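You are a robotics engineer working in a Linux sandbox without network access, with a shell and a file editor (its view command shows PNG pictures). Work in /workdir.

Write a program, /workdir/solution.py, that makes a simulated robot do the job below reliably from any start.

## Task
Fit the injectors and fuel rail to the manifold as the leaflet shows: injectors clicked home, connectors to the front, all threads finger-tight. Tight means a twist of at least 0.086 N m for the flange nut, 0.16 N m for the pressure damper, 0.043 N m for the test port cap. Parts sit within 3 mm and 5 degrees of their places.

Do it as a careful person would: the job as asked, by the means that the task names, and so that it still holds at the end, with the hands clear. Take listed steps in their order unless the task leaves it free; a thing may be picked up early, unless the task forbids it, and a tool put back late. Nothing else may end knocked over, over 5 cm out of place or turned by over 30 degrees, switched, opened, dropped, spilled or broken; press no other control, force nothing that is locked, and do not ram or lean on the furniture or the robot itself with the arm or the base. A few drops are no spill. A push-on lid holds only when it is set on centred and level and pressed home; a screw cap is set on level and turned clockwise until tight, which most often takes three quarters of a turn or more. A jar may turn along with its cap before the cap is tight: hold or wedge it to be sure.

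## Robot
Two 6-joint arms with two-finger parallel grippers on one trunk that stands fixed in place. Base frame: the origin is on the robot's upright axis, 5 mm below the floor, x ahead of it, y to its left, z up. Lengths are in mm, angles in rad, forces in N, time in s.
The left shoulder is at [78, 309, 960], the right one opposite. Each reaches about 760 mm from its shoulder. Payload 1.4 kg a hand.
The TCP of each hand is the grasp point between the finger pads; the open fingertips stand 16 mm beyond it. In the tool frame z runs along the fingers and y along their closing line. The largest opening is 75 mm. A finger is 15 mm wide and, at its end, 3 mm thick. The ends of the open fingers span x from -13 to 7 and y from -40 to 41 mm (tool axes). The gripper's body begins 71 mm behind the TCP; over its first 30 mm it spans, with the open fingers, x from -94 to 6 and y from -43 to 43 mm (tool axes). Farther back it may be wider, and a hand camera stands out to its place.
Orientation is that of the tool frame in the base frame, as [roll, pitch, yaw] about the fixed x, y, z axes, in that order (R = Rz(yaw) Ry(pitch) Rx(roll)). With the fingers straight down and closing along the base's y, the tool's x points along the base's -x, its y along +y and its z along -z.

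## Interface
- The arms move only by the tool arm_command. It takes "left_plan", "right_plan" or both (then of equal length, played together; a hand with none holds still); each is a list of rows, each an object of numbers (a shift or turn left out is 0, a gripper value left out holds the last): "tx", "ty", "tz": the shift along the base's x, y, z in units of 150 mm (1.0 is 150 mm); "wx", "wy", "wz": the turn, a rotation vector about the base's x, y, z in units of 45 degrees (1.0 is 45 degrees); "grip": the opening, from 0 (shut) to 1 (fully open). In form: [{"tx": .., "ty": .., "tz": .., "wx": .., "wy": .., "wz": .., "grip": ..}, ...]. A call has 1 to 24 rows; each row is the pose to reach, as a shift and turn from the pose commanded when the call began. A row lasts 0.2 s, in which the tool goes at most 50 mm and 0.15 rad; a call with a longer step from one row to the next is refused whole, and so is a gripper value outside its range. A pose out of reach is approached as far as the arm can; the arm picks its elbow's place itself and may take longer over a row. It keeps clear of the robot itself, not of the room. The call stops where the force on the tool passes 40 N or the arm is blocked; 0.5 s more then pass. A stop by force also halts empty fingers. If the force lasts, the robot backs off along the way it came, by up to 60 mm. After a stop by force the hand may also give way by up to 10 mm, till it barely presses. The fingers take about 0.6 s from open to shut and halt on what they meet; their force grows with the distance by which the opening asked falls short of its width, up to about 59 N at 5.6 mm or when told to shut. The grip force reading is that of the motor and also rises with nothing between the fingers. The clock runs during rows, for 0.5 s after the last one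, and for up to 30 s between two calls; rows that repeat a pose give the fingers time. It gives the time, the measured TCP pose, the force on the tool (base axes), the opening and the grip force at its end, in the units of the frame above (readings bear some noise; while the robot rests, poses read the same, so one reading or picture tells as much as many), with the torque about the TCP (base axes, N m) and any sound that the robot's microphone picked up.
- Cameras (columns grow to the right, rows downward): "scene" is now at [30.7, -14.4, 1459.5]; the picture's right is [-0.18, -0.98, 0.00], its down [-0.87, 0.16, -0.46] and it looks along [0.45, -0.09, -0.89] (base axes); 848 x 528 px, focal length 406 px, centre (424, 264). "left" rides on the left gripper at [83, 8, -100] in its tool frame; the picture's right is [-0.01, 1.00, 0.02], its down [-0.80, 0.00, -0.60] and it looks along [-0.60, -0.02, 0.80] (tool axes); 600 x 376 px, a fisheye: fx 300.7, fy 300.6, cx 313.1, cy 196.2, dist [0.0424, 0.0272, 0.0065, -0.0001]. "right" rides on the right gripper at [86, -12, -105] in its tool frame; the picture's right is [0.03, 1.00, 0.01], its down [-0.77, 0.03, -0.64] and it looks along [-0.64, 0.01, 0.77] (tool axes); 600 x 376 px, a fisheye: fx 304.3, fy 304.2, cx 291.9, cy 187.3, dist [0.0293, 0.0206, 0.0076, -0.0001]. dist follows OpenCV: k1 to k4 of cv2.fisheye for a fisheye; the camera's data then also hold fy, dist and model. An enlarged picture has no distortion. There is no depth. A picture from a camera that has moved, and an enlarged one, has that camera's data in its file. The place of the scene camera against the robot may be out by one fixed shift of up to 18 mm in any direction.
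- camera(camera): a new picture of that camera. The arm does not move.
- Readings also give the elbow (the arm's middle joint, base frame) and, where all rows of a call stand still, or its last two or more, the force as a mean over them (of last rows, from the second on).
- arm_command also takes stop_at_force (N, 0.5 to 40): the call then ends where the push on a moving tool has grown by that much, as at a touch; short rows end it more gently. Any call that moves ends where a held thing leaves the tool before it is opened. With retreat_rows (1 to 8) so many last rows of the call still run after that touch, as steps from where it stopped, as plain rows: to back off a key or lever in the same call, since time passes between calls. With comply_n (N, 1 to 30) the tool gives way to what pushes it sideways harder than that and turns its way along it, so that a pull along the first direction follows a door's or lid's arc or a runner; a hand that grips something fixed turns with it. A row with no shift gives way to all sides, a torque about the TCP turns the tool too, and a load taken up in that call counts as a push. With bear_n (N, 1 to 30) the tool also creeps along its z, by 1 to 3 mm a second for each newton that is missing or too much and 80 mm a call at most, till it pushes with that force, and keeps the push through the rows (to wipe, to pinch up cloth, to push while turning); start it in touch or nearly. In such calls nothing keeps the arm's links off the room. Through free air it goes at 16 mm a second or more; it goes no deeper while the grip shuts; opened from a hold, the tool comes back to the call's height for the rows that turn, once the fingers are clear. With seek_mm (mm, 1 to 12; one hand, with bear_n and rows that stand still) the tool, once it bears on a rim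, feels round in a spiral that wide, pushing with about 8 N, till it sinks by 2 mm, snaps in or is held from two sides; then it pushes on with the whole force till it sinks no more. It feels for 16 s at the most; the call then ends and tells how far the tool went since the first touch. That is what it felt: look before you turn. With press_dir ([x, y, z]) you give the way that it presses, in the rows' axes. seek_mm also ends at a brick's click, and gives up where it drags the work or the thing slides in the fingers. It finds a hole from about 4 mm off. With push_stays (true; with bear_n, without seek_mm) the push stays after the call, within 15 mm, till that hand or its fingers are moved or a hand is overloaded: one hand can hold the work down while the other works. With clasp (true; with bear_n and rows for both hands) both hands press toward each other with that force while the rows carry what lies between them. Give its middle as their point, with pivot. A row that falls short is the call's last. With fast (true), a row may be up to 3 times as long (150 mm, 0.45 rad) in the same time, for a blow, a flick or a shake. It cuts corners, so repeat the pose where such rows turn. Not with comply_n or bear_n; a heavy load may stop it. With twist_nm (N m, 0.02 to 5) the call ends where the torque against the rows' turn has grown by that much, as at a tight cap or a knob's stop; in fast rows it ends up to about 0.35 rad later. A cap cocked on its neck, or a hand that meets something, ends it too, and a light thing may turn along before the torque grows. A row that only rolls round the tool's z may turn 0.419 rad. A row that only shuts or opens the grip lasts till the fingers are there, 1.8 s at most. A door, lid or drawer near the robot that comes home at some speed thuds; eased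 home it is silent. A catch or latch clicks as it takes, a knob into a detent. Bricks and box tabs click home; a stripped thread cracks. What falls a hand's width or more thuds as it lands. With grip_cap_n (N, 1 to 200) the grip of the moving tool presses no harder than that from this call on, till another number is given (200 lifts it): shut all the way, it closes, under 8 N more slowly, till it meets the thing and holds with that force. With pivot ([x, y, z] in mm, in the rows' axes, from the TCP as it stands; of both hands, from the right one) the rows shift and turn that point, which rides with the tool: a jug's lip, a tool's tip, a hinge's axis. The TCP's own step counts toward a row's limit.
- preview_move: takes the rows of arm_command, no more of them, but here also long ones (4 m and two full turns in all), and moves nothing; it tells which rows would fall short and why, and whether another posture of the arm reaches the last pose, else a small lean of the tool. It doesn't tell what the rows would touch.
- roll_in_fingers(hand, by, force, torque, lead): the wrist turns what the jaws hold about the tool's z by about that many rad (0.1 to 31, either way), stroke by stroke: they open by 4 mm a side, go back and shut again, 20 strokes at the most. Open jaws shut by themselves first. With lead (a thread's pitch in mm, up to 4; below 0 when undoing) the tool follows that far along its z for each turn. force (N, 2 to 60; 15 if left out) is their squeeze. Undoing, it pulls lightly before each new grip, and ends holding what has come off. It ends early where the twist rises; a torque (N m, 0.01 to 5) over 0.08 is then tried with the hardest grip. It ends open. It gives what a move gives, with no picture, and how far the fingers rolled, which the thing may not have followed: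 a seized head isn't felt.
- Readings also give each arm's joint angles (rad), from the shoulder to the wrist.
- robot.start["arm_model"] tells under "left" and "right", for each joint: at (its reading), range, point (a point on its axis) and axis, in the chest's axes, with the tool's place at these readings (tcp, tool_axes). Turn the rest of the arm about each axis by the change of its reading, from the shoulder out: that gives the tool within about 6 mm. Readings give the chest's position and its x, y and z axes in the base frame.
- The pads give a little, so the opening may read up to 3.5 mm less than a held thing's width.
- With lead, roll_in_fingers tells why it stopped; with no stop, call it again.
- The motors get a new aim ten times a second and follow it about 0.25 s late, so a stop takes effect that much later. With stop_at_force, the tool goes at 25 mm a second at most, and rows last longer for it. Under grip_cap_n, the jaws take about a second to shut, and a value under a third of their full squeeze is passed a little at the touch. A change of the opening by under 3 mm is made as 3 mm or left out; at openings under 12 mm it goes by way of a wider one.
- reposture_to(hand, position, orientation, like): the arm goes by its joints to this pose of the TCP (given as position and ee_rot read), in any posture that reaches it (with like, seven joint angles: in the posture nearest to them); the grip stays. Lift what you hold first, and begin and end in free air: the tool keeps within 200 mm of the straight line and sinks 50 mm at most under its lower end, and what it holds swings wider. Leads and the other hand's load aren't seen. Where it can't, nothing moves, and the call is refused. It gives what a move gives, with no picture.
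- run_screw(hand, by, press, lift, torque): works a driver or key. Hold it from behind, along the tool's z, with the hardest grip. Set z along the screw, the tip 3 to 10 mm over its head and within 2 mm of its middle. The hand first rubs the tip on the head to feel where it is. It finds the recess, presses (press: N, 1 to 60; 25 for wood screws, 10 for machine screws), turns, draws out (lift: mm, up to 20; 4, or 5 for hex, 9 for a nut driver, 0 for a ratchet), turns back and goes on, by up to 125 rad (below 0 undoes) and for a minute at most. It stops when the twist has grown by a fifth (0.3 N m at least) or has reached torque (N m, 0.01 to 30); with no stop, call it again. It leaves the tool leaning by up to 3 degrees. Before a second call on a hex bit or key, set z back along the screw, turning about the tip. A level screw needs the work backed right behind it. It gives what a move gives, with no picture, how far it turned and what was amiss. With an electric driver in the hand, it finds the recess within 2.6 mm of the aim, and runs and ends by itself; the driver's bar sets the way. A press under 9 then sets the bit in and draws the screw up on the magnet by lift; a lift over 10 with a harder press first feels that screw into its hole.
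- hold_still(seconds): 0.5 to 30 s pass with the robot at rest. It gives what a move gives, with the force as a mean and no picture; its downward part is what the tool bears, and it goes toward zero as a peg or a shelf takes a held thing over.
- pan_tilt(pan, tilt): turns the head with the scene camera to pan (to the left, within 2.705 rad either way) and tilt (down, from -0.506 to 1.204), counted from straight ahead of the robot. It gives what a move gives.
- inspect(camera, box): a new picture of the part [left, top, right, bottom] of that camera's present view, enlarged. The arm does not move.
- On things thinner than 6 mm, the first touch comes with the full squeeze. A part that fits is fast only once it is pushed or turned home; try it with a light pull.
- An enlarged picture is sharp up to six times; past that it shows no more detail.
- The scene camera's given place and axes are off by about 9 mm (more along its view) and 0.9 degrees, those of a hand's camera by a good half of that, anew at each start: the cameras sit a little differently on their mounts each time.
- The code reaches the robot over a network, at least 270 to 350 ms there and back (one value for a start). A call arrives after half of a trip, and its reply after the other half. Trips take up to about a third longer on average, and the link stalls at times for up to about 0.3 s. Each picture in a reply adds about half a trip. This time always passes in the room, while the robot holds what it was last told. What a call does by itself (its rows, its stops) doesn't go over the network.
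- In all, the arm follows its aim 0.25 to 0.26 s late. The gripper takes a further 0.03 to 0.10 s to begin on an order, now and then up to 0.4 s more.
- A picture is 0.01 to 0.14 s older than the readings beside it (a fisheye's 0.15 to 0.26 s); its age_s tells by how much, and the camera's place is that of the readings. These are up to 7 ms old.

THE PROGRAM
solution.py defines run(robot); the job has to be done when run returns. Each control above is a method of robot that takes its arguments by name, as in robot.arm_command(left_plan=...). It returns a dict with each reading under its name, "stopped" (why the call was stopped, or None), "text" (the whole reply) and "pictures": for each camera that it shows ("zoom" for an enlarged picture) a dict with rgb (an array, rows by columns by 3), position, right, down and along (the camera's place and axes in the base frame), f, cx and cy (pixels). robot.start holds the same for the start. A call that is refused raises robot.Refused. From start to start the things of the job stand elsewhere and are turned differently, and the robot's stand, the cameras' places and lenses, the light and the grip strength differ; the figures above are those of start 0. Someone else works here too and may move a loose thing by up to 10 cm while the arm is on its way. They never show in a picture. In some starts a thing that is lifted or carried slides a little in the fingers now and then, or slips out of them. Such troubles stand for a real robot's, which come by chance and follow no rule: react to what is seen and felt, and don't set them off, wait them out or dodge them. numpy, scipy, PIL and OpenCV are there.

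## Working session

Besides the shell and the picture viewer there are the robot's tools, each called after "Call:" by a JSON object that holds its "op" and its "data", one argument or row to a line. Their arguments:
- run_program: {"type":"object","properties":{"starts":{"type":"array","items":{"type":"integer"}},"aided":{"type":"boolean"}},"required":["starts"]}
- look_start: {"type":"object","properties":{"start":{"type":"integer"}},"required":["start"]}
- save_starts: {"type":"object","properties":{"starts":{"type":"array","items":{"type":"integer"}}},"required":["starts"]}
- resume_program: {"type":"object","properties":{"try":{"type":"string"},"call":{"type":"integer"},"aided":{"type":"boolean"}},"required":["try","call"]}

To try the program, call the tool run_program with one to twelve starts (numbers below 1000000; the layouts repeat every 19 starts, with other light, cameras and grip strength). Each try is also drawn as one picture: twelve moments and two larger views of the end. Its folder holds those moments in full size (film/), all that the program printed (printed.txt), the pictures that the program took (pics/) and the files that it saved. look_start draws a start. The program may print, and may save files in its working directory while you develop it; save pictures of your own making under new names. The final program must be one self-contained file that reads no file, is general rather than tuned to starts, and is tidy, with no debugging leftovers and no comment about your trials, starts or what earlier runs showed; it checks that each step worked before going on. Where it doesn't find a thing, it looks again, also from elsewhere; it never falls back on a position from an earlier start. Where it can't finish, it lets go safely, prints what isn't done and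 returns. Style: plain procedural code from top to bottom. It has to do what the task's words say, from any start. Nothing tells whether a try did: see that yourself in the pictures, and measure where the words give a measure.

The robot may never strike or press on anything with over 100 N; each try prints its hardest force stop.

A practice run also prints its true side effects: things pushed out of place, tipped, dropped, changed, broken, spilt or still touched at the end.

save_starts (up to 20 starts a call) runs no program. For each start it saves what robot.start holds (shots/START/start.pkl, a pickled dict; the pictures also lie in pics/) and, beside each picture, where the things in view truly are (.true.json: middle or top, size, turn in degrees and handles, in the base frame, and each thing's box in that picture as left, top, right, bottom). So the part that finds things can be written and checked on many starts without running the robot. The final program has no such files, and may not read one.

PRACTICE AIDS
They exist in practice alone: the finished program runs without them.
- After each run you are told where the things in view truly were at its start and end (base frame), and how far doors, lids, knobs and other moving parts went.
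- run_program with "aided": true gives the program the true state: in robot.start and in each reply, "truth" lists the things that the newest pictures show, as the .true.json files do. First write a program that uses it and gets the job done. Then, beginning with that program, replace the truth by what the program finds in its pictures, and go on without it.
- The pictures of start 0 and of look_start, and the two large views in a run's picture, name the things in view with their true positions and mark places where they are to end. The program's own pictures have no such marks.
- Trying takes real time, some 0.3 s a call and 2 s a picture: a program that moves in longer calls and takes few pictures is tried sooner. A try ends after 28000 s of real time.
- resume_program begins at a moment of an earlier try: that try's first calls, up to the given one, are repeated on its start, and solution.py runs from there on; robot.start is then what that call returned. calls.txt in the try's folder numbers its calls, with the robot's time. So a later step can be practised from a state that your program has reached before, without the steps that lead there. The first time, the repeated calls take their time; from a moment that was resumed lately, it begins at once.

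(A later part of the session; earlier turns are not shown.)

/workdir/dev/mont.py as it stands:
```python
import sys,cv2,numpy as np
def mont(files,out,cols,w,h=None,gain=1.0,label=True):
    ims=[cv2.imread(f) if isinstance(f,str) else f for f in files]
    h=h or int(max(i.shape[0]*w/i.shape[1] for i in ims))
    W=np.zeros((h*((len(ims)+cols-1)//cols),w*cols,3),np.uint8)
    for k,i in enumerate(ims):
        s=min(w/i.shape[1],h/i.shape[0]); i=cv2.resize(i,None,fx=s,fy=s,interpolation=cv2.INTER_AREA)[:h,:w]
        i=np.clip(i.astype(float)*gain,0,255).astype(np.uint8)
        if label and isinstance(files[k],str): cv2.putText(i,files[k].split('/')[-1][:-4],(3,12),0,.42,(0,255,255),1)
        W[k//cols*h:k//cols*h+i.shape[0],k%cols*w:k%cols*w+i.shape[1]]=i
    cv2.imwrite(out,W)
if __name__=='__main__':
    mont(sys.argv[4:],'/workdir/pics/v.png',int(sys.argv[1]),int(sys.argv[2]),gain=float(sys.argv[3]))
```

```bash
cd /workdir && cat src/85_fit* && cat dev/dbg_run.py dev/x2.py
```

```text
# ---------------------------------------------------------------- the steps of the job

def bring(parts, goal, straight=True):
    """Takes the handiest of some parts to a goal, or only out into the open, and gives the carry that did it."""
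    for _ in range(8):
        carry = plan_next(parts, goal, straight)
        parts = [carry.nudged or carry.part]
        carry.part.shunned.append(carry.part.T @ carry.grip)
        if not look_again(carry):
            carry.part.shunned.pop()
            continue
        take_hold(carry)
        if carry.nudged:
            nudge(carry)
            continue
        set_down(carry.hand, carry.place, carry.final and carry.part.kind in THREADS)
        carry.part.shunned = []
        if not carry.final:
            let_go(carry.hand, carry.place)
        if carry.final or not straight:
            return carry
    raise Trouble(f'the {parts[0].kind} did not get to its place')


def click_home(hand):
    press(hand, 32)
    if not W.held[hand].clicked:
        raise Trouble('the injector did not click')


def look_for(part, goal):
    """Looks for a missing part: at its goal if it got lost near it, where the bench has changed, then all about."""
    if part.fallen and part.lost_at is not None:
        hand = norm(part.lost_at[:2] - goal[:2, 3]) < 60 and face(body_points(part.kind, goal))
        for height in np.arange(0, HOVER[part.kind] - 4, 4) if hand else []:
            part.T = raised(goal, height)
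            if locate(hand, part, (1, 1, 2), 4, least=0.42):
                return
        part.T = None
        search_changes(part)
    if part.T is None:
        survey(MIDDLE if part.lost_at is None else part.lost_at, part.fallen)
        part.fallen = True


def fit_part(kind, goal):
    """Fits a part of a kind, and gives it."""
    for part in missing(kind):
        if part.T is None:
            look_for(part, goal)
    parts = [part for part in W.parts if part.kind == kind and part.T is not None and not part.home]
    if not parts:
        raise Trouble(f'no {kind} is to be found')
    carry = bring(parts, goal)
    part = carry.part
    if kind == 'injector':
        click_home(carry.hand)
    let_go(carry.hand, goal)
    if kind not in THREADS and not sits_at(kind, part.T, goal, 3, 5 if kind == 'seal' else 3.5):
        raise Trouble(f'the {kind} does not sit right')
    part.home = True
    return part


def fetch_early(part, goal):
    """Brings a part out into the open if it would be hard to take once the assembly has grown."""
    if part.T is None:
        look_for(part, goal)
    if part.T is not None:
        assembly = [SimpleNamespace(kind=kind, T=T) for kind, T in JOB[:[kind for kind, _ in JOB].index(part.kind)]]
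        alone, now, later = (grip_costs(part.kind, part.T, things).min() for things in (None, obstacles([part]), obstacles([part], assembly)))
        if later > min(now, alone + 2) + 0.8:
            bring([part], goal, False)


def tighten(part, seat):
    """Runs a started part down its thread, stroke by stroke, till it no longer follows the fingers."""
    kind, (pitch, limit) = part.kind, THREADS[part.kind]
    costs = stroke_costs(kind, seat, obstacles([part]))
    long, side, hold, tilt, azimuth = np.unravel_index(costs.argmin(), costs.shape)
    hand, grip, width, span = list(SIDE)[side], grips(kind)[hold, tilt, azimuth], HOLDS[kind][hold][2], (120 + 60 * long) * DEG

    def pose(angle):
        return frame((*seat[:2, 3], max(seat[2, 3], part.T[2, 3])), rz(-angle)) @ grip

    def reached():
        return span / 2 - wrap(heading(tool(hand)[:3, 1]) - heading(pose(span / 2)[:3, 1]))

    travel(hand, raised(pose(0), 20), width)
    stops = 0
    for count in range(40):
        if count % 3 == 0 or stops:
            take_bearings(hand, seat[:3, 3])
            part.T = frame((*seat[:2, 3], part.T[2, 3]), rz(heading(part.T[:3, 0])))
            if not (locate(hand, part, (0.15, 0.15, 2), 0.2) or locate(hand, part, (1.5, 1.5, 1), 1.5)):
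                raise Trouble(f'the {kind} is not to be seen on its thread')
            DEBUG('check', part)
        begin = wrap(AZIMUTHS[azimuth] - heading(part.T[:3, 0]) - 22 * DEG, 60 * DEG) + 22 * DEG if kind == 'nut' else 0
        glide(hand, pose(begin), 1.2)
        set_jaws(hand, 0, FORCES[kind])
        if opening(hand) < GRIPPED[kind][0]:
            raise Trouble(f'the fingers missed the {kind}')
        begin = reached()
        stopped = not stroke(hand, pose(begin), seat, begin - span, (begin - span) * pitch / (2 * np.pi), twist_nm=limit)
        turned = reached() - begin
        DEBUG('tell', hand, f'stroke {count} from {begin / DEG:.0f} turned {turned / DEG:.0f}')
        part.T = twist(np.r_[0, 0, -turned * pitch / (2 * np.pi), 0, 0, -turned], seat[:3, 3]) @ part.T
        if stopped and part.T[2, 3] > seat[2, 3] + 2:
            stopped, limit = False, 1.15 * limit
        stops = (stops + 1 if turned < 35 * DEG else 1) if stopped else 0
        if stops >= 2:  # the wrist eases back after a stop on twist, so the last turn is made without one
            stroke(hand, tool(hand), seat, -25 * DEG, step=0.07)
            DEBUG('tell', hand, 'finish')
        set_jaws(hand, width)
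        if stops >= 2:
            glide(hand, raised(tool(hand), 25), 5)
            return
        stroke(hand, pose(reached()), seat, reached())
    raise Trouble(f'the {kind} does not get tight')


def free_hands():
    """After a trouble, puts down what the hands hold."""
    for hand in SIDE:
        try:
            if W.held[hand]:
                check_grip(hand)
                put_aside(hand)
        except Trouble as trouble:
            print('Trouble:', trouble)
            DEBUG('trouble', trouble)
        if W.held[hand]:
            lay_down(hand)
        if W.reading[hand + '_grip_force'] > 3:
            set_jaws(hand, opening(hand) + 10)


def insist(step, *arguments):
    """Does a step, anew after each trouble."""
    for _ in range(6):
        try:
            free_hands()
            return step(*arguments)
        except Trouble as trouble:
            print('Trouble:', trouble)
            DEBUG('trouble', trouble)
    raise Trouble('a step went wrong too often')


def get_ready(robot):
    """Finds the bench, learns the arms' errors and looks for the parts."""
    W.robot, W.reading, W.lenses = robot, robot.start, dict(robot.start['pictures'])
    W.head = stated_pose(W.lenses['scene'])
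    W.mounts = {hand: inv(read_pose(hand)) @ stated_pose(W.lenses[hand]) for hand in SIDE}
    W.x, W.P = np.r_[450, 0, 743, np.zeros(7), ARM_MEAN, ARM_MEAN], np.diag(STATE_SPREAD ** 2)
    W.parts = [SimpleNamespace(kind=kind, T=None, lost_at=None, fallen=False, home=False, clicked=False, shunned=[]) for kind, _ in JOB]
    W.held, W.slack = dict.fromkeys(SIDE), dict.fromkeys(SIDE, 0)
    W.leaflet, W.before, W.after, W.random = frame((240, 0, 0)), None, None, np.random.default_rng(0)
    for hand in SIDE:
        park(hand)
    find_manifold()
    W.leaflet = find_leaflet({**W.lenses['scene'], 'T': eye('scene')})
    W.hands = [hand for hand in SIDE if calibrate(hand)]
    if not W.hands:
        raise Trouble('neither hand gets a view of the manifold')
    survey(MIDDLE)




real_run, real_ready = run, get_ready
def get_ready(robot):
    if RESUME:
        restore(robot, RESUME); return
    D.M = true_bench(robot.start['truth']) if 'truth' in robot.start else None
    real_ready(Counting(robot)); show_state(D.M)
    say('HANDS', W.hands)
    for part in W.parts: say(part.kind, *([part.T[:3, 3], round(lean_of(part.T)), 'yaw', round(heading(part.T[:3, 0]) / DEG), truth_of(part)] if part.T is not None else ['MISSING']))
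    checkpoint('00')
class Enough(Exception): pass
real_DEBUG = DEBUG
def DEBUG(what, *a):
    if what != 'done': return real_DEBUG(what, *a)
    checkpoint(f'{a[0]:02d}')
    if a[0] >= LAST: raise Enough()
real_insist = insist
def insist(step, *a):
    if step in (park, overview): return real_insist(step, *a)
    if RESUME and step is not fetch_early and [g is a[1] for _, g in JOB].index(True) < FIRST or step is fetch_early and FIRST > 4: return None
    if len(D.troubles) > MOST_TROUBLES: raise Trouble('too many troubles for a test')
    return real_insist(step, *a)
def run(robot):
    import traceback
    try: real_run(robot)
    except Enough: pass
    except Exception as e: say('FAILED', repr(e), [f'{f.name}:{f.lineno}' for f in traceback.extract_tb(e.__traceback__)][1:])
    try:
        pic = snap('scene', np.array([0, 0, 90.]), 280); cv2.imwrite('s_end.jpg', np.clip(pic['rgb'][:, :, ::-1] * 1.4, 0, 255).astype(np.uint8))
        for part in W.parts:
            if part.home: say('END', part.kind, part.T[:3, 3], truth_of(part))
    except Exception as e: say('no end picture', repr(e))
    checkpoint('end'); say('RESULT home', sum(p.home for p in W.parts), 'real', round(time.time() - D.t0), 'cpu', round(time.process_time()), 'robot', W.reading['time'], 'troubles', len(D.troubles))
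RESUME, FIRST, LAST, MOST_TROUBLES = None, 0, 99, 12
X = SimpleNamespace(rnd=None, n=0)
real_swing = swing_to
def swing_to(hand, q, width=None):
    part = W.held[hand]
    if X.rnd is None and part: X.rnd = np.random.default_rng(int(abs(W.x[0]) * 1000))
    if not (part and part.carry.final and X.rnd.random() < DROPS.get(part.kind, 0)): return real_swing(hand, q, width)
    DROPS[part.kind] -= 1
    path = route(hand, q, 0)
    k = int(X.rnd.integers(min(3, len(path) - 1), min(14, len(path)))); w = opening(hand) + 8
    start = read_pose(hand)
    command('arm_command', **{hand + '_plan': [row(gap(start, forward(hand, p)[0]), w if i >= k else None) for i, p in enumerate(path[:k + 3])]})
    set_jaws(hand, 0, 10); X.n += 1; say('XDROP', X.n, part.kind, f'{k}/{len(path)}', apply(tool(hand), PAD).round())
    if len(path) > k + 3: follow(hand, path[k + 3:])
    checkpoint(f'd{X.n:02d}')
```

```bash
cd /workdir && cp -r src src_ctx11 && cat src/60_see* | sed -n 1,200p
```

```text
# ---------------------------------------------------------------- looking

MIDDLE = np.array([40, 0, 40.0])  # of the manifold
LANDMARKS = np.array([(x, y, 55.0) for x in (0, 90) for y in BOSSES])
SPIN = {'seal': 0.01, 'spacer': 0.01, 'cap': 0.01, 'nut': 20, 'damper': 20, 'injector': 3, 'rail': 1}  # doubt of a turn about the axis


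def placed(parts):
    return [moved(SHAPES[part.kind], part.T) for part in parts if part.T is not None]


def middle_of(part, T=None):
    return apply(part.T if T is None else T, (0, 0, SIZES[part.kind][1] / 2))


def grounded(kind, T):
    """The poses T of a part, each taken up or down till the part rests on the bench."""
    return raised(T, -(T[..., 2, :3] @ SHAPES[kind]['edges'][:, 0].T).min(-1, keepdims=True) - T[..., 2, 3:])


def on_bench(part):
    return part.T[2, 3] < grounded(part.kind, part.T)[2, 3] + 3 and (part.kind != 'injector' or lean_of(part.T) > 45)


def scenery(at=np.inf):
    """The solids of all that stands on the bench, but for a part that has its middle at the given point."""
    others = [part for part in W.parts if part.T is not None and norm(middle_of(part) - at) > 6]
    return sum([shape['solids'] for shape in [MANIFOLD, moved(LEAFLET, W.leaflet)] + placed(others)], [])


def blockers(hand, without=None):
    """All that hides things from a hand's camera, but for the manifold and the part without."""
    solids = own_hand(hand) + sum([shape['solids'] for shape in placed(part for part in W.parts if part is not without)], [])
    if W.held[hand] and W.held[hand] is not without:
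        solids += moved(SHAPES[W.held[hand].kind], tool(hand) @ W.held[hand].in_hand)['solids']
    return solids


def take_bearings(hand, pivot):
    """Learns from a picture of the manifold where the hand is."""
    pic, drift, kept = snap(hand), drift_of(hand), W.P.copy()
    for doubt in (0, 5):
        W.P[drift, drift] += (doubt * DRIFT) ** 2
        if learn(lambda x: eye(hand, x), MANIFOLD, pic, pivot, blockers(hand), 0.38):
            return True
    W.P = kept
    return False


def view_poses(hand, target, farthest, floor):
    """Random poses that a hand can take, clear of all things and of the height floor, with its camera toward target."""
    azimuth, lean, tilt, right, down, distance = W.random.uniform((-np.pi, -0.7, -0.5, -0.5, -0.4, 130), (np.pi, 0.7, 0.9, 0.5, 0.05, farthest), (2500, 6)).T
    R = rz(azimuth) @ rx(lean) @ ry(-tilt) @ DOWN
    sight = apply(mount(hand), unit(np.c_[right, down, np.ones(len(R))]) * distance[:, None])
    T = frame(target - np.einsum('nij,nj->ni', R, sight), R)
    T = T[strain(hand, T) < 1.5]
    return T[room_for(hand, carried_points(hand, 75), T, np.r_[obstacles(), [(200, 0, 400, 700, 0, floor)]]) > 12]


def shares_seen(hand, T, P, solids, wide):
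    """For each of the poses T, the share of the points that a hand's camera sees, out to so wide a view."""
    carried = apply(inv(T), P).reshape(-1, 3)
    x, y, z = apply(inv(mount(hand)), carried).T
    part = W.held[hand]
    own = join(finger_shape(opening(hand)), moved(SHAPES[part.kind], part.in_hand)) if part else finger_shape(75)
    seen = (abs(x) < wide * z) & (abs(y) < 0.58 * z) & ~hidden(carried, mount(hand)[:3, 3], own['solids'] + [PALM])
    seen[seen] = ~hidden(np.tile(P, (len(T), 1))[seen], np.repeat((T @ mount(hand))[:, :3, 3], len(P), 0)[seen], solids)
    return seen.reshape(len(T), len(P)).mean(1)


def face(P, hands=None):
    """Takes a hand to where its camera sees the points well, and the manifold too. Tells which hand, if any can."""
    options = []
    for hand in hands or [hand for hand in SIDE if W.held[hand]] or W.hands:
        T = view_poses(hand, P.mean(0), 400, 80 if missing('injector') else 40)
        if len(T):
            sight = (T @ mount(hand))[:, :3, 3] - P.mean(0)
            share = shares_seen(hand, T, P[::1 + len(P) // 25], scenery(at=P.mean(0)), 0.7)
            worth = 3 * share + shares_seen(hand, T, LANDMARKS, [], 1.2) + unit(sight)[:, 2] - norm(sight, axis=1) / 300 - 0.3 * strain(hand, T)
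            options += [(worth.max(), hand, T[worth.argmax()])] * int(share.max() > 0.15)
    if not options:
        return None
    _, hand, T = max(options, key=lambda option: option[0])
    travel(hand, T, None if W.held[hand] else 75)
    take_bearings(hand, P.mean(0))
    return hand


def calibrate(hand):
    """Learns how the camera sits from its own fingers, and the joints' errors from views of the manifold. Tells whether it could."""
    T = np.concatenate([view_poses(hand, MIDDLE + (0, y, 0), 560, 110) for y in (-120, 0, 120)])
    T = T[shares_seen(hand, T, LANDMARKS, [], 1) > 0.6]
    if len(T) < 10:
        return False
    distance = norm((T @ mount(hand))[:, :3, 3] - MIDDLE, axis=1)
    views = rough_joints(hand, T[distance < max(340, np.percentile(distance, 30))])
    for width in (20, 45, 75):
        set_jaws(hand, width)
        learn(lambda x: mount(hand, x), finger_shape(opening(hand)), snap(hand, tool(hand)[:3, 3], 60 + width), np.zeros(3), [PALM])
    bent, straight = views[views[:, 2] >= min(0.85, np.median(views[:, 2]))], views[views[:, 2] < 0.62]
    chosen = [bent[norm(bent - np.median(bent, axis=0), axis=1).argmin()]]
    for _ in range(4):
        chosen.append(bent[np.min([norm(bent - q, axis=1) for q in chosen], axis=0).argmax()])
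    if len(straight):
        chosen += [straight[straight[:, 0].argmin()], straight[straight[:, 0].argmax()]]
    good = 0
    for q in chosen:
        travel(hand, q)
        good += take_bearings(hand, MIDDLE)
    return good >= 3


def close_up(hand, part, T):
    return snap(hand) if part.kind == 'rail' else snap(hand, middle_of(part, T), 50 + SIZES[part.kind][1])


def locate(hand, part, mm, lean, spin=1.0, least=0.35):
    """Fits a part that rests somewhere, within so many mm and degrees of its last place. Tells whether it is there."""
    spread = loose(mm, 0) + loose(0, (lean, lean, spin * SPIN[part.kind]), part.T[:3, :3])
    pic = close_up(hand, part, part.T)
    T, solids = grounded(part.kind, part.T) if part.kind not in ('injector', 'rail') and on_bench(part) else part.T, blockers(hand, part) + MANIFOLD['solids']
    fit = fit_kind(part.kind, T, pic, spread, middle_of(part), solids) if spin == 1 else search(SHAPES[part.kind], T, [pic], spread, middle_of(part), solids)
    DEBUG('locate', fit, part, pic)
    if fit.quality > least and fit.count > 25:
        part.T = fit.T
        return True
    return False


def held_pose(hand):
    return tool(hand) @ W.held[hand].in_hand


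def locate_in_hand(hand):
    """Fits the part that a hand holds, which may have slid from where it was gripped. Tells whether it was made out."""
    part, T = W.held[hand], tool(hand)
    shape, pic, solids = SHAPES[part.kind], close_up(hand, part, held_pose(hand)), blockers(hand, part) + MANIFOLD['solids']
    if part.kind == 'seal':  # it squashes in the grip
        across = part.gripped[1, :3]
        shape = moved(shape, frame(R=np.eye(3) - np.outer(across, across) * (1 - min(1, (opening(hand) + 0.3) / 21.9))))
    sight = unit(PAD - mount(hand)[:3, 3])
    shallow = np.eye(6)
    shallow[:3, :3] -= 0.85 * np.outer(sight, sight) * (part.kind in LOW)  # the size of a small part does not tell how far off it is

    def within(mm, degrees):
        spread = np.kron(np.eye(2), T[:3, :3]) @ shallow @ loose((mm, 0.4, mm), (0.7, degrees, 0.7))
        spin = np.r_[0, 0, 0, held_pose(hand)[:3, 2]] * min(SPIN[part.kind], 2.5 * mm) * DEG
        return search(shape, T @ part.gripped, [pic], np.linalg.cholesky(spread @ spread.T + np.outer(spin, spin)), apply(T, PAD), solids)

    fits = near, slid = within(1, 2), within(4, 10)
    fit = slid if slid.quality > near.quality + 0.06 else near
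    if fit is slid and fit.quality > 0.3:
        part.gripped = inv(T) @ fit.T
    turn = plug_turn(fit.T, pic, solids) if part.kind == 'injector' else 0
    if abs(turn) > 4 * DEG:
        part.gripped = inv(T) @ fit.T @ frame(R=rz(turn))
        fit = within(1, 2)
    DEBUG('held', fit, part, pic, shape, fits)
    if fit.quality > 0.3 and fit.count > 25:
        part.in_hand = inv(T) @ fit.T
        return True
    return False
```

```bash
cd /workdir && cat src/50_move* && cat dev/r2.py && cat dev/lib.py
```

```text
# ---------------------------------------------------------------- room to move

# Upright prisms with round corners: middle x and y, half lengths of the inner rectangle, radius of the corners, top.
FIXED = np.array([(39, 0, 70, 195, 0, 8), (20, 0, 26, 160, 12, 19), (97.1, 0, 5.1, 161, 0, 70), (97.1, 0, 3, 159, 0, 72.8)]
                 + [(18.7, 245, 90, 18.3, 0, 23.5), (18.7, 245, 105, 8, 0, 5), (-106, -10, 20, 83, 0, 5)] + [(-106, y, 19, 7, 0, 40) for y in (-71, 51)]
                 + [(x, y, 0, 0, 6.5, z + 6) for x, y, z in BOLTS]
                 + [row for y in BOSSES for row in [(0, y, 0, 0, 15, BOSS_TOP), (68, y, 24, 0, 18, 67), (45, y, 0, 0, 18, 55)]]
                 + [row for x, y in STUDS for row in [(x, y, 0, 0, 10.5, POST_TOP), (x, y, 0, 0, 4, STUD_TOP)]])
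# Upright posts that cover a part: a point of the part, a radius, and how far the top is over that point.
POSTS = {kind: [(0, 0, height / 2, radius, height / 2)] for kind, (radius, height) in SIZES.items()}
POSTS['injector'] = [(0, 0, 8, 8, 5), (0, 0, 26, 10.6, 10.6), (0, 0, 42, 10.6, 10.6), (0, 0, 56, 7, 7), (0, 0, 66, 7, 7), (18, 0, 45, 9, 8)]
POSTS['rail'] = ([(0, y, 24.5, 12, 10) for y in range(-150, 151, 12)] + [(x, y, 31, 13, 3) for x in (22, 38) for y in (-88, 88)]
                 + [(0, -136, 40, 7, 6.5), (0, 130, 40, 4, 6), (0, 168, 24.5, 8, 8), (0, 182, 24.5, 7, 5)])


def obstacles(without=(), also=()):
    rows = []
    for part in W.parts + list(also):
        if part.T is not None and not any(part is other for other in without):
            for *point, radius, over in POSTS[part.kind]:
                x, y, z = apply(part.T, point)
                if part.T[2, 2] < 0.9 and part.kind != 'injector':
                    radius, over = np.hypot(radius, over), radius
                rows.append((x, y, 0, 0, radius, z + over))
    return np.r_[FIXED, np.reshape(rows, (-1, 6))]


def hand_points(width):
    """Points on a hand, in the tool's frame, each with the room that it is to be given."""
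    points = []
    for z in [16, 12, 8, 3, -3, -10, -18, -26, -34, -42, -50, -58, -66]:
        back, outer = np.interp(z, [-50, -42, -30, -12, 16], [-93, -65, -46, -30, -5]), np.interp(z, [-55, -12, 16], [24, 6.6, 2])
        for x in np.linspace(back, 7, 3 + int((16 - z) / 9)):
            points += [(x, s * (width / 2 + y), z, max(0, 5 - z) / 15) for s in (-1, 1) for y in (0, outer)]
    points += [(x, y, -73, 6) for x in np.linspace(-92, 4, 8) for y in np.linspace(-1, 1, 7) * max(41, width / 2 + 22)]
    points += [(x, y, -88, 8) for x in (-90, -44, 2) for y in (-39, 0, 39)] + [(-86, 0, -104, 22)]
    points += [(-44, 0, z, 34) for z in range(-105, -190, -20)]
    points += [(x, 0, -122, 11) for x in range(-10, 75, 12)] + [(84, y, -122, 19) for y in (-11, 11)]
    return np.array(points)


# Balls that cover the motors at the wrist, in the frame of the link that bears them.
WRIST = np.array([(x, y, z, 25) for x in (-78, -52) for y in (-14, 14) for z in (-14, 14)]
                 + [(x, y, z, 27) for x in (-14, 14) for y in (-22, 22) for z in (-90, -58, -20)], float)


def wrist_frame(hand, T):
    """The frame of the wrist's link for each of the tool's frames T."""
    middle = apply(T, (-44, 0, -166.7))
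    swing = heading((middle - apply(inv(bench()), shoulder(hand))).T).T
    return frame(middle, rz(swing) @ ry(np.arctan2(np.cos(swing) * T[..., 0, 2] + np.sin(swing) * T[..., 1, 2], T[..., 2, 2])))


def clearance(points, T, things):
    """How much more room than they need the points have, up to 20 mm, when carried by each of the frames T."""
    P = apply(T, points[:, :3]).astype(np.float32)
    x, y, z = np.moveaxis(apply(bench().astype(np.float32), P), -1, 0).reshape(3, -1)
    trunk = np.maximum(np.hypot(np.maximum(0, x - 150), np.maximum(0, abs(y) - 410)) - 34, z - 905)
    x, y, z = np.moveaxis(apply(inv(W.leaflet).astype(np.float32), P), -1, 0).reshape(3, -1)
    leaflet = np.maximum(np.maximum(0.5 * z - 0.87 * x, z - 262), abs(y) - 210) - 5
    x, y, z = np.moveaxis(P, -1, 0).reshape(3, -1)
    room = np.minimum(z, np.minimum(trunk, leaflet))
    reach = np.resize(points[:, 3].astype(np.float32) + 20, len(x))
    for mx, my, hx, hy, radius, top in things if len(x) else []:
        if abs(np.clip(mx, x.min(), x.max()) - mx) < hx + radius + 60 and abs(np.clip(my, y.min(), y.max()) - my) < hy + radius + 60:
            i = np.flatnonzero((abs(x - np.float32(mx)) - reach < hx + radius) & (abs(y - np.float32(my)) - reach < hy + radius))
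            dx, dy, above = abs(x[i] - mx) - hx, abs(y[i] - my) - hy, z[i] - top
            aside = np.where((dx > 0) & (dy > 0), np.hypot(dx, dy), np.maximum(dx, dy)) - radius
            room[i] = np.minimum(room[i], np.where((aside > 0) & (above > 0), np.hypot(aside, above), np.maximum(aside, above)))
    return np.minimum((room.reshape(P.shape[:-1]) - points[:, 3]).min(-1), 20)


def room_for(hand, points, T, things):
    return np.minimum(clearance(points, T, things), clearance(WRIST, wrist_frame(hand, T), things))


def strain(hand, T):
    """How awkward each of the poses T is for an arm: 0 is easy, infinite is out of reach."""
    q = rough_joints(hand, T)
    spare = np.minimum(q - JOINT_RANGE[:, 0], JOINT_RANGE[:, 1] - q) - [0.1, 0.1, 0.45, 0.06, 0.3, 0.06]
    cost = (np.maximum(0, 1 - spare / 0.4) ** 2).sum(-1) + 0.3 * (q[..., 4] - np.pi / 2) ** 2
    return np.where(np.all(spare > 0, axis=-1), cost, np.inf)


# ---------------------------------------------------------------- moving

DOWN = np.diag([-1.0, 1, -1])
PAD = np.array([2.5, 0, 12])  # the point between the fingertips that a part is held at
LIFTS = np.r_[-120:-10:20, -8, 0, 8, 20:110:20, 130:290:30]


def row(step, width=None):
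    values = dict(zip(['tx', 'ty', 'tz', 'wx', 'wy', 'wz'], map(float, np.r_[step[:3] / 150, step[3:] / (np.pi / 4)])))
    return values if width is None else {**values, 'grip': float(np.clip(width / 75, 0, 1))}


def fell_short():
    return 'out of reach' in W.reading['text']


def follow(hand, path, aim=None, **options):
    """Takes a hand through a list of joint readings, from where it is or from the aim that it has. Tells whether nothing stopped it."""
    poses = [read_pose(hand) if aim is None else forward(hand, aim)[0]] + [forward(hand, q)[0] for q in path]
    for k in range(0, len(path), 24):
        rows = [row(gap(poses[k], T)) for T in poses[k + 1:k + 25]]
        if command('arm_command', **{hand + '_plan': rows}, **options)['stopped']:
            return False
        if fell_short():
            break
    return True


def glide(hand, T, within=2.0):
    """Takes a hand straight to T, and goes after what it falls short by. Tells whether it got there."""
    most = max(norm(push(hand)) + 8, 16)
    for attempt in range(4):
        q, short = joints_for(hand, T), gap(tool(hand), T)
        if attempt and max(norm(short[:3]), 100 * norm(short[3:]) - 1) < within + 0.15 * attempt:
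            break
        swing = q[0] - W.slack[hand] - joints(hand)[0]
        q[0] += np.sign(swing) * PLAY if abs(swing) > PLAY / 3 else -W.slack[hand]
        step = gap(read_pose(hand), forward(hand, q)[0])
        rows = int(np.clip(np.ceil(max(norm(step[:3]) / 15, norm(step[3:]) / 0.12)), 1, 24))
        stopped = command('arm_command', **{hand + '_plan': [row(step * k / rows) for k in range(1, rows + 1)]})['stopped']
        DEBUG('glide', hand, T)
        if stopped or norm(push(hand)) > most:
            return False
    return norm(gap(tool(hand), T)[:3]) < within + 3


def carried_points(hand, width):
    points, part = hand_points(width), W.held[hand]
    if part:
        corners = apply(part.in_hand, SHAPES[part.kind]['edges'][::9, 0])
        posts = np.array(POSTS[part.kind])
        points = np.r_[points, np.c_[corners, np.zeros(len(corners))], np.c_[apply(part.in_hand, posts[:, :3]), posts[:, 3:].min(1)]]
    return points


def rows_apart(A, B):
    """How many rows it takes from each of the frames A to those in B."""
    turn = np.arccos(np.clip(((A * B)[:, :3, :3].sum((1, 2)) - 1) / 2, -1, 1))
    return np.maximum(norm((A - B)[:, :3, 3], axis=1) / 42, turn / 0.135) + 1e-6


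def ways_between(hand, q0, q1, slant):
    """Joint readings that swing a tool round its shoulder from q0 to q1, by stage and by how much it is lifted, with a slant outward."""
    share = (1 - np.cos(np.linspace(0, np.pi, 8 + int(14 * norm((q1 - q0) * (2, 2, 1, 1, 1, 1)))))) / 2
    T = forward(hand, q0 + share[:, None] * (q1 - q0))[0]
    x, y, z = (T[[0, -1], :3, 3] - shoulder(hand)).T
    out, swing, up = (a + share[:, None] * (b - a) for a, b in (np.hypot(x, y), np.arctan2(y, x), z))
    outward = rz(swing)[..., 0]
    T[:, :3, 3] = shoulder(hand) + out * outward[:, 0] + up * UP
    low, high = np.min([q0, q1, JOINT_RANGE[:, 0] + 0.1], axis=0), np.max([q0, q1, JOINT_RANGE[:, 1] - 0.1], axis=0)
    return np.clip(inverse(hand, frame(LIFTS[:, None] * (UP + slant * outward)) @ T[:, None], min(0.65, q0[2], q1[2])), low, high)


def route(hand, q1, slant):
    """Joint readings, a row apart, that take a hand to q1 if there is a way: slowly near things, and low with a part in it."""
    q0, points, things, carrying = joints(hand), carried_points(hand, opening(hand)), obstacles(), W.held[hand] is not None
    Q = ways_between(hand, q0, q1, slant)
    a, b = KDTree(np.indices(Q.shape[:2]).reshape(2, -1).T).query_pairs(1.5, output_type='ndarray').T
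    Q = Q.reshape(-1, 6)
    first, last = ends = list(LIFTS).index(0) + np.array([0, len(Q) - len(LIFTS)])
    Q[ends] = q0, q1
    T = tool_at(hand, Q, W.x)
    room = room_for(hand, points, T, things)
    cost = 1 + ((20 - room) / 4) ** 2 + 100 * np.maximum(0, -room) + carrying * np.maximum(0, T[:, 2, 3]) / 15
    graph = csr_matrix((rows_apart(T[a], T[b]) * (cost[a] + cost[b]), (a, b)), shape=(len(Q), len(Q)))
    for _ in range(30):
        before, path = dijkstra(graph, False, first, True)[1], [last]
        while path[0] != first:
            path.insert(0, before[path[0]])
        q = np.concatenate([np.linspace(Q[i], Q[j], 4, endpoint=False) for i, j in zip(path, path[1:])] + [[q1]])
        poses = tool_at(hand, q, W.x)
        spare = room_for(hand, points, poses, things)
        needed = np.minimum(5, np.min(room[ends] - 1.5 + norm(poses[:, None, :3, 3] - T[ends, :3, 3], axis=2) / 20, axis=1))
        if np.all(spare >= needed):
            rows = np.r_[0, np.cumsum(rows_apart(poses[:-1], poses[1:]) / np.clip(spare[1:] / 18, 0.35, 0.6 if carrying else 1))]
            return list(zip(*[np.interp(np.linspace(0, rows[-1], int(rows[-1]) + 2)[1:], rows, joint) for joint in q.T]))
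        for k in np.unique(np.flatnonzero(spare < needed) // 4):
            graph[min(path[k:k + 2]), max(path[k:k + 2])] += 1e4
    return []


def swing_to(hand, q, width=None):
    if width is not None and opening(hand) > width + 3:
        set_jaws(hand, width)
    for _ in range(3):
        path = route(hand, q, 0) or route(hand, q, 0.8) or route(hand, q, -0.8)
        if not path:
            raise Trouble('no free way for the arm')
        if not follow(hand, path):
            raise Trouble('the arm was stopped on its way')
        if not fell_short():
            break
    if width is not None and abs(opening(hand) - width) > 2:
        set_jaws(hand, width)


def park(hand):
    """Folds an arm away, out to its side."""
    q = inverse(hand, frame((130, 550 * SIDE[hand], 1030), rz(1.3 * SIDE[hand]) @ DOWN))
    if norm(joints(hand) - q) > 0.1:
        swing_to(hand, q)


def travel(hand, goal, width=None):
    """Takes a hand to the frame or joint readings goal, with the other arm out of the way."""
    park('left' if hand == 'right' else 'right')
    swing_to(hand, goal if goal.ndim == 1 else joints_for(hand, goal), width)


def set_jaws(hand, width, force=200):
    return command('arm_command', **{hand + '_plan': [row(np.zeros(6), width)]}, grip_cap_n=force)


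exec(open('/workdir/dev/lib.py').read())
def arm_solids(): return []
def DEBUG(*a): pass
ims=[];res={}
for run,n in ALLDROPS[int(sys.argv[1])::2]:
    d=drop_data(run,n); W.before=d['before']; kind=d['kind']
    if kind=='rail' or not d['true']: continue
    sp=np.array([s for s in changed_spots(kind,d['after'])]).reshape(-1,3)
    p,t=d['true'][0]; out=f"{run[9:]}/{n} {kind} n={len(sp)} true {p.round().astype(int)} tilt {t.get('tilt')}"
    if len(sp):
        k=norm(sp-p,axis=1).argmin(); out+=f" rank {k} err {(sp[k]-p).round().astype(int)}"
        for pic,own in d['pics'] if norm(sp[k]-p)<45 else []:
            t0=time.time(); fit=identify(kind,pic,sp[k],own+scenery(),True)
            c=apply(fit.T,(8 if kind=='injector' else 0,0,SIZES[kind][1]/2)); out+=f" | s {fit.score:.2f} sh {fit.share:.1f} {(c-p).round().astype(int)} {lean_of(fit.T):.0f} {time.time()-t0:.0f}s"
            im=drawn(pic,moved(SHAPES[kind],fit.T),spacing=2); cv2.putText(im,f'{run[9:]}/{n}',(5,25),0,.8,(0,255,255),2); cv2.imwrite(f'/tmp/p_{run[9:]}_{n}_{len(ims)}.jpg',im); ims.append(im)
            if fit.score>res.get((run,n),(0,))[0]: res[run,n]=fit.score,fit.T
    if d['pics'] or (abs(p[1])<300 and p[2]>0 and (not len(sp) or norm(sp[k]-p)>8)): print(out.replace('  ',' '))
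pickle.dump(res,open(f'/workdir/data/perched{sys.argv[1]}.pkl','wb'))
import os; os.environ["OFFLINE"]="1"
import glob,json
for f in sorted(glob.glob('/workdir/src/[1-8]*.py'))+['/workdir/dev/dbg.py']: exec(compile(open(f).read(),f,'exec'))
import sys; sys.path.insert(0,'/workdir/dev')
from mont import mont
def loadpic(path):
    c=json.load(open(path[:-4]+'.json')); c['rgb']=cv2.imread(path)[:,:,::-1].copy(); c['T']=stated_pose(c); return c
def drawn(pic,shape,solids=(),gain=1.4,spacing=5,im=None,col=(0,255,0)):
    if im is None: im=np.ascontiguousarray(np.clip(pic['rgb'][:,:,::-1]*float(gain),0,255).astype(np.uint8))
    P=outline(shape,pic,solids,spacing)[0]
    if len(P):
        for u,v in project(pic,P): im[int(round(v)),int(round(u))]=col
    return im
def survey_data(n):
    restore(SimpleNamespace(start=None),f'/workdir/data/cal{n}.pkl')
    d=pickle.load(open(f'/workdir/data/survey{n}.pkl','rb'))
    for p in d['pics']: p['rgb']=cv2.imdecode(p.pop('jpg'),1)
    return d
def pics_of(run):
    """call number -> picture path"""
    fs=sorted([f for f in glob.glob(f'/workdir/runs/{run}/pics/*.png') if not os.path.basename(f).startswith('000_')],key=lambda f:int(os.path.basename(f).split('_')[0]))
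    cs=[int(l.split()[0]) for l in open(f'/workdir/runs/{run}/calls.txt') if l.split()[3] in ('camera','inspect','pan_tilt')]
    return dict(zip(cs,fs))
def fat(p): p=dict(p); p['rgb']=cv2.imdecode(p.pop('jpg'),1); return p
def drop_data(run,n):
    restore(SimpleNamespace(start=None),f'/workdir/runs/{run}/ck_d{n:02d}.pkl')
    d=pickle.load(open(f'/workdir/runs/{run}/drop{n:02d}.pkl','rb'))
    d['before'],d['after']=fat(d['before']),fat(d['after']); d['pics']=[(fat(p),own) for p,own in d['pics']]
    d['true']=[(apply(inv(D.M),t['centre']),t) for t in d['new'] if KINDS.get(t['name'])==d['kind']]
    return d
def drop_full(run,n):
    d=drop_data(run,n); ps=pics_of(run); ks=[k for k in sorted(ps) if k<=D.calls and ps[k].endswith('scene.png')]
    a,b=loadpic(ps[ks[-2]]),loadpic(ps[ks[-1]]); a['T']=b['T']=eye('scene'); W.before=a; d['full']=b
    return d
ALLDROPS=[(os.path.basename(os.path.dirname(f)),int(f[-6:-4])) for f in sorted(glob.glob('/workdir/runs/050_*/drop*.pkl'))]
def hand_pic(path,pivot=None,width=75):
    hand='left' if 'left' in os.path.basename(path) else 'right'
    pic=loadpic(path); T=stated_pose(pic)@inv(W.mounts[hand])
    W.reading[hand+'_position'],W.reading[hand+'_ee_rot']=T[:3,3],Rotation.from_matrix(T[:3,:3]).as_euler('xyz')
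    W.reading[hand+'_joint angles']=np.insert(inverse(hand,T),2,0); W.reading[hand+'_gripper_width']=width
    d=drift_of(hand); W.x[d]=0; W.P[d]=0; W.P[:,d]=0; W.P[d,d]=DRIFT**2
    if pivot is not None: learn(lambda x: eye(hand,x),MANIFOLD,pic,pivot,blockers(hand),0.38)
    pic['T']=eye(hand); return hand,pic
```

```bash
cd /workdir && grep -n "^def command" -A32 src/40_arm.py; grep -n "^def snap" -A25 src/40_arm.py; grep -n "^def search" -B1 -A45 src/30_fit.py; grep -n "^def loose" -A8 src/30_fit.py; grep -n "^def fit_kind" -A16 src/*.py; grep -n "^JOB" -A6 src/*.py; grep -n "^SIZES" -A3 src/*.py
```

```text
143:def command(name, **arguments):
144-    """Calls the robot, keeps its readings and forgets as much of each tool's drift as its move calls for."""
145-    before = {hand: joints(hand) for hand in SIDE}
146-    pushed = {hand: push(hand) for hand in SIDE}
147-    try:
148-        W.reading = {**W.reading, **getattr(W.robot, name)(**arguments)}
149-    except W.robot.Refused as refusal:
150-        raise Trouble(f'the robot refused a call: {refusal}')
151-    for hand in SIDE:
152-        if W.held[hand] and 'snap' in W.reading['text']:
153-            W.held[hand].clicked = True
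154-        W.slack[hand] = np.clip(W.slack[hand] - joints(hand)[0] + before[hand][0], -PLAY, PLAY)
155-        if hand + '_plan' in arguments or arguments.get('hand') == hand:
156-            far = np.exp(-norm(joints(hand) - before[hand]) / 0.8)
157-            load = norm(push(hand) - pushed[hand])
158-            kept = 0.75 * far
159-            drift = drift_of(hand)
160-            W.x[drift] *= far
161-            W.P[drift] *= kept
162-            W.P[:, drift] *= kept
163-            W.P[drift, drift] += ((1 - kept ** 2) * (1 + 3 * stretched(joints(hand))) + (load / 6) ** 2) * DRIFT ** 2
164-    return W.reading
165-
166-
167-def snap(camera, point=None, span=0):
168-    """A picture, enlarged to span mm around point if one is given."""
169-    if point is None:
170-        pic = command('camera', camera=camera)['pictures'][camera]
171-    else:
172-        lens, T = W.lenses[camera], eye(camera)
173-        size = np.array(lens['rgb'].shape[1::-1])
174-        half = np.clip(lens['f'] * span / norm(point - T[:3, 3]), 60, size[1]) / 2 * np.array([size[0] / size[1] if camera == 'scene' else 1, 1])
175-        middle = np.clip(project({**lens, 'T': T}, point)[0], half, size - half)
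167:def snap(camera, point=None, span=0):
168-    """A picture, enlarged to span mm around point if one is given."""
169-    if point is None:
170-        pic = command('camera', camera=camera)['pictures'][camera]
171-    else:
172-        lens, T = W.lenses[camera], eye(camera)
173-        size = np.array(lens['rgb'].shape[1::-1])
174-        half = np.clip(lens['f'] * span / norm(point - T[:3, 3]), 60, size[1]) / 2 * np.array([size[0] / size[1] if camera == 'scene' else 1, 1])
175-        middle = np.clip(project({**lens, 'T': T}, point)[0], half, size - half)
176-        pic = command('inspect', camera=camera, box=[int(v) for v in np.r_[middle - half, middle + half]])['pictures']['zoom']
177-    if camera in SIDE:  # a joint may have crept since the last move
178-        T = stated_pose(pic) @ inv(W.mounts[camera])
179-        W.reading[camera + '_position'], W.reading[camera + '_ee_rot'] = T[:3, 3], Rotation.from_matrix(T[:3, :3]).as_euler('xyz')
180-    return {**pic, 'T': eye(camera)}
181-
182-
183-def learn(where, shape, pic, pivot, blockers, least=0.3):
184-    """Updates the state from a picture of a shape; where(x) is the camera's pose in the shape's frame under the state x."""
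185-    seen_from = where(W.x)
186-    steps = np.diag(STATE_SPREAD * 1e-4 + 1e-12)
187-    J = np.array([untwist(seen_from @ inv(where(W.x + step)), pivot) / step.sum() for step in steps]).T
188-    S = J @ W.P @ J.T + loose(0.1, 0.02) ** 2
189-    fit = search(shape, np.eye(4), [{**pic, 'T': seen_from}], np.linalg.cholesky(S), pivot, blockers)
190-    good = fit.quality > least and fit.count > 60 and norm(fit.x) < 7
191-    DEBUG('learn', fit, pivot, good)
192-    if good:
143-
144:def search(shape, T, pics, prior, pivot, blockers=(), tries=3):
145-    """As refine, from a rough guess: samples poses, narrows them down from coarse to fine and refines the best few."""
146-    random = np.random.default_rng(0)
147-    placed, views = moved(shape, T), []
148-    for pic in pics:
149-        P, tangent = outline(placed, pic, blockers)
150-        if len(P) > 5:
151-            few = random.permutation(len(P))[:100 * tries]
152-            uv, normal, rate = linearise(pic, P[few], tangent[few], pivot)
153-            views.append((pic, uv, np.round(heading(normal.T) * 8 / np.pi).astype(int) % 8, rate @ prior))
154-    if not views:
155-        return refine(shape, T, pics, prior, pivot, blockers)
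156-    rates = np.concatenate([view[3].reshape(-1, 6) for view in views])
157-    power, axes = np.linalg.eigh(2 * rates.T @ rates / len(rates))
158-    pixels = np.sqrt(np.maximum(power, 1e-9))
159-    X = random.normal(size=(1000 * tries, 6))
160-    for shrink in [s for s in (8, 4, 4, 2, 2, 1, 1) if s <= max(1, pixels.max() / 3)]:
161-        score = -0.004 * (X ** 2).sum(1)
162-        for pic, uv, turn, rate in views:
163-            maps = edge_maps(pic, shrink)
164-            at = (((uv + 0.5).astype(np.float32) + (X @ rate.reshape(-1, 6).T).astype(np.float32).reshape(len(X), -1, 2)) / shrink).astype(int)
165-            score += maps[turn, np.clip(at[..., 1], 0, maps.shape[1] - 1), np.clip(at[..., 0], 0, maps.shape[2] - 1)].mean(1) / len(views)
166-        X, kept = X[np.argsort(-score)[:400]], []
167-        while len(X) and len(kept) < 25:
168-            kept.append(X[0])
169-            X = X[norm((X - X[0]) @ axes * pixels, axis=1) > 1.2 * shrink]
170-        kept = np.array(kept)
171-        scatter = (random.normal(size=(500 * tries, 6)) * np.minimum(0.7 * shrink / pixels, 0.5)) @ axes.T
172-        X = np.r_[kept, kept[(random.random(len(scatter)) ** 2 * len(kept)).astype(int)] + scatter]
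173-    starts = [kept[0]]
174-    for x in kept:
175-        if len(starts) < tries and norm((np.array(starts) - x) @ axes * pixels, axis=1).min() > 4:
176-            starts.append(x)
177-    return max([refine(shape, T, pics, prior, pivot, blockers, x) for x in starts], key=lambda fit: fit.quality)
178-
179-
180-def in_line(solids, eye, point, radius):
181-    """Those solids that may hide something within a radius of a point."""
182-    def apart(middle):
183-        along = np.clip((middle - point) @ unit(eye - point), 0, norm(eye - point))
184-        return norm(middle - point - along * unit(eye - point))
185-    return [solid for solid in solids if apart(solid[1]) < solid[2] + radius]
186-
187-
188-def plug_turn(T, pic, blockers):
189-    """The turn about its axis that takes the connector of an injector at T to where the picture has its edges and its black hood."""
216:def loose(mm, degrees, R=np.eye(3)):
217-    """A prior of so many mm and degrees along and about the axes R."""
218-    return np.kron(np.eye(2), R) @ np.diag(np.r_[np.ones(3) * mm, np.ones(3) * degrees * DEG])
219-
220-
src/30_fit.py:209:def fit_kind(kind, T, pic, prior, pivot, blockers, tries=3):
src/30_fit.py-210-    """As search, for a part of a kind. An injector may be turned any way about its axis."""
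src/30_fit.py-211-    fit = search(SHAPES[kind], T, [pic], prior, pivot, blockers, tries)
src/30_fit.py-212-    turn = plug_turn(fit.T, pic, blockers) if kind == 'injector' and fit.count else 0
src/30_fit.py-213-    return search(SHAPES[kind], T @ frame(R=rz(turn)), [pic], prior, pivot, blockers, tries) if abs(turn) > 4 * DEG else fit
src/30_fit.py-214-
src/30_fit.py-215-
src/30_fit.py-216-def loose(mm, degrees, R=np.eye(3)):
src/30_fit.py-217-    """A prior of so many mm and degrees along and about the axes R."""
src/30_fit.py-218-    return np.kron(np.eye(2), R) @ np.diag(np.r_[np.ones(3) * mm, np.ones(3) * degrees * DEG])
src/30_fit.py-219-
src/30_fit.py-220-
src/20_shapes.py:64:JOB = ([('seal', frame((0, y, BOSS_FLOOR))) for y in BOSSES]
src/20_shapes.py-65-       + [('injector', frame((0, y, INJECTOR_HOME), rz(np.pi))) for y in BOSSES]
src/20_shapes.py-66-       + [('spacer', frame((x, y, POST_TOP))) for x, y in STUDS]
src/20_shapes.py-67-       + [('rail', frame((0, 0, RAIL_HOME)))]
src/20_shapes.py-68-       + [('nut', frame((x, y, 134.6))) for x, y in STUDS]
src/20_shapes.py-69-       + [('cap', frame((0, 130, 137.9))), ('damper', frame((0, -136, 137.9)))])
src/20_shapes.py-70-
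src/20_shapes.py:134:SIZES = {'seal': (11, 12), 'spacer': (9.4, 25.1), 'cap': (7.4, 15.8), 'nut': (8.7, 10.7), 'damper': (19.6, 37.4),
src/20_shapes.py-135-         'injector': (10.6, 72.4), 'rail': (11, 46.3)}  # radius and height
src/20_shapes.py-136-LOW = ('seal', 'nut', 'cap')
src/20_shapes.py-137-
```

```bash
cd /workdir && cat tr.sh lg.sh; ls runs/055_start182 | head -50 | tr '\n' ' '; grep -n "identify\|XDROP\|TROUBLE\|trouble" runs/055_start182/log.txt | cut -c1-170 | tail -40
```

```text
#!/bin/bash
# tr.sh RUNPREFIX : troubles of each start
for d in runs/$1*; do n=${d##*start}; echo "== $n (layout $((n % 19))) $(grep RESULT $d/log.txt | cut -d' ' -f3-6)"; grep -E "TROUBLE|FAILED|Giving|XDROP|NUDGE" $d/log.txt | sed -E "s/TROUBLE (the )?//; s/'//g; s/:[0-9]+//g; s/\[(fit_part|fetch_early), /[/; s/ \[.*(check_grip, )?lose\]//; s/ +/ /g" | uniq -f1 -c | sed -E 's/^ +1 //; s/^ +//' | cut -c1-120; done
#!/bin/bash
# lg.sh run from to [grep -v pattern]
awk -v a=$2 -v b=$3 '{ if (match($0,/\[[0-9]+\]/)) n=substr($0,RSTART+1,RLENGTH-2)+0; if (n>=a && n<=b) print }' runs/$1/log.txt | grep -v "stops so far" | grep -Ev "${4:-zzzz}" | sed -E 's/ +/ /g; s/\[ /[/g; s/ \]/]/g; s/ tq \[[^]]*\]//; s/; the commanded pose is now the measured one//; s/([0-9]\.[0-9])[0-9]+([] ])/\1\2/g' | cut -c1-190
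calls.txt ck_00.pkl ck_01.pkl ck_02.pkl ck_03.pkl ck_04.pkl ck_05.pkl ck_06.pkl ck_07.pkl ck_d01.pkl ck_d02.pkl ck_end.pkl film film.png log.txt o001_identify_nut.jpg o002_identify_damper.jpg o003_identify_spacer.jpg o004_identify_spacer.jpg o005_identify_seal.jpg o006_identify_seal.jpg o007_identify_cap.jpg o008_identify_nut.jpg o009_identify_seal.jpg o010_identify_seal.jpg o011_identify_seal.jpg o012_locate_seal.jpg o013_locate_seal.jpg o014_held_seal.jpg o015_held_seal.jpg o016_locate_seal.jpg o017_locate_seal.jpg o018_locate_seal.jpg o019_held_seal.jpg o020_held_seal.jpg o021_locate_seal.jpg o022_locate_seal.jpg o023_locate_seal.jpg o024_identify_seal.jpg o025_locate_seal.jpg o026_locate_seal.jpg o027_held_seal.jpg o028_held_seal.jpg o029_locate_seal.jpg o030_locate_seal.jpg o031_locate_seal.jpg o032_identify_seal.jpg o033_locate_seal.jpg o034_locate_seal.jpg o035_held_seal.jpg 145:  [359] identify injector o53 score=0.39 q=0.45 share=1.00 [-164.2   272.22   28.97] axis [ 0.33  0.94 -0.01]
146:  [359] identify injector o54 score=0.48 q=0.49 share=1.00 [-98.17 217.44  26.63] axis [ 0.81 -0.59  0.02]
147:  [359] identify injector o55 score=0.36 q=0.41 share=0.15 [149.07  67.87  58.73] axis [-0.36 -0.64 -0.68]
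148:  [381] identify injector o56 score=0.32 q=0.34 share=1.00 [-162.75  284.03   30.58] axis [ 0.34  0.94 -0.11]
149:  [404] identify injector o57 score=0.39 q=0.47 share=0.53 [-125.06  238.81   62.2 ] axis [ 0.67  0.03 -0.75]
150:  [418] identify injector o58 score=0.31 q=0.36 share=0.82 [-112.95  237.78   26.97] axis [ 0.82 -0.57 -0.04]
151:  [418] identify injector o59 score=0.31 q=0.32 share=1.00 [-172.49  288.82   23.31] axis [0.29 0.95 0.1 ]
152:  [424] identify injector o60 score=0.37 q=0.38 share=0.97 [-104.56  221.41   33.24] axis [ 0.84 -0.53 -0.14]
155:  [447] identify injector o61 score=0.32 q=0.33 share=0.70 [-178.03  297.67   28.73] axis [ 0.42  0.91 -0.04]
178:  [530] identify injector o68 score=0.38 q=0.44 share=1.00 [-164.34  271.33   30.11] axis [ 0.33  0.94 -0.01]
179:  [530] identify injector o69 score=0.50 q=0.52 share=1.00 [-97.84 217.88  25.88] axis [ 0.81 -0.59  0.02]
180:  [531] identify injector o70 score=0.38 q=0.44 share=1.00 [-164.29  272.34   28.95] axis [ 0.34  0.94 -0.01]
181:  [531] identify injector o71 score=0.47 q=0.48 share=1.00 [-98.19 217.27  26.87] axis [ 0.81 -0.59  0.02]
182:  [532] identify injector o72 score=0.47 q=0.49 share=0.40 [-98.49 217.25  29.56] axis [ 0.8  -0.6  -0.02]
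183:  [547] identify injector o73 score=0.30 q=0.31 share=0.82 [-99.84 226.65  32.59] axis [ 0.82 -0.54 -0.15]
184:  [550] identify injector o74 score=0.37 q=0.38 share=0.82 [-99.73 222.5   28.81] axis [ 0.83 -0.55 -0.08]
210:  [607] identify injector o81 score=0.44 q=0.45 share=1.00 [ 81.02 293.99  11.4 ] axis [-0.59  0.81 -0.02]
211:  [610] identify injector o82 score=0.54 q=0.55 share=1.00 [ 83.12 293.94   9.25] axis [-0.6   0.8   0.01]
248:[670] TROUBLE the injector is no longer where it was ['fit_part:1976', 'bring:1931', 'look_again:1627', 'lose:1610']
249:  [675] identify injector o95 score=0.41 q=0.44 share=1.00 [-163.91  272.4    28.81] axis [ 0.33  0.94 -0.01]
250:  [676] identify injector o96 score=0.49 q=0.52 share=0.47 [ 138.63 -128.27    1.68] axis [0.12 0.08 0.99]
251:  [701] identify injector o97 score=0.36 q=0.38 share=0.53 [-190.    302.07   31.56] axis [ 0.47  0.88 -0.07]
252:  [718] identify injector o98 score=0.35 q=0.40 share=1.00 [-165.22  270.34   28.61] axis [ 0.33  0.94 -0.03]
253:  [721] identify injector o99 score=0.31 q=0.32 share=1.00 [-168.83  290.46   42.58] axis [ 0.39  0.88 -0.26]
257:[758] TROUBLE no injector is to be found ['fit_part:1975']
258:  [763] identify injector o100 score=0.41 q=0.44 share=1.00 [-163.89  272.34   28.74] axis [ 0.33  0.94 -0.01]
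259:  [805] identify injector o101 score=0.34 q=0.35 share=0.68 [-161.16  278.64   33.74] axis [ 0.33  0.94 -0.11]
263:[853] TROUBLE no injector is to be found ['fit_part:1975']
264:  [858] identify injector o102 score=0.41 q=0.44 share=1.00 [-163.88  272.16   29.03] axis [ 0.33  0.94 -0.01]
265:  [859] identify injector o103 score=0.41 q=0.44 share=0.53 [ 143.92 -122.42    1.09] axis [-0.01 -0.04  1.  ]
268:  [922] identify injector o104 score=0.42 q=0.52 share=0.38 [-159.77  286.14   11.14] axis [ 0.36  0.93 -0.02]
270:[951] TROUBLE no injector is to be found ['fit_part:1975']
271:  [956] identify injector o105 score=0.41 q=0.44 share=1.00 [-163.81  272.24   28.9 ] axis [ 0.33  0.94 -0.01]
272:  [988] identify injector o106 score=0.32 q=0.39 share=0.50 [-104.74  168.     45.65] axis [-0.03  0.94 -0.34]
278:[1044] TROUBLE no injector is to be found ['fit_part:1975']
279:  [1049] identify injector o107 score=0.41 q=0.43 share=1.00 [-163.75  272.23   28.92] axis [ 0.33  0.95 -0.01]
280:  [1050] identify injector o108 score=0.33 q=0.38 share=0.62 [ 123.53 -119.91   64.31] axis [ 0.56 -0.13 -0.82]
281:  [1094] identify injector o109 score=0.31 q=0.32 share=1.00 [-173.92  291.03   37.3 ] axis [ 0.41  0.89 -0.18]
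283:[1136] TROUBLE no injector is to be found ['fit_part:1975']
294:[1138] RESULT home 7 real 3176 cpu 987 robot 2785.8 troubles 10
```

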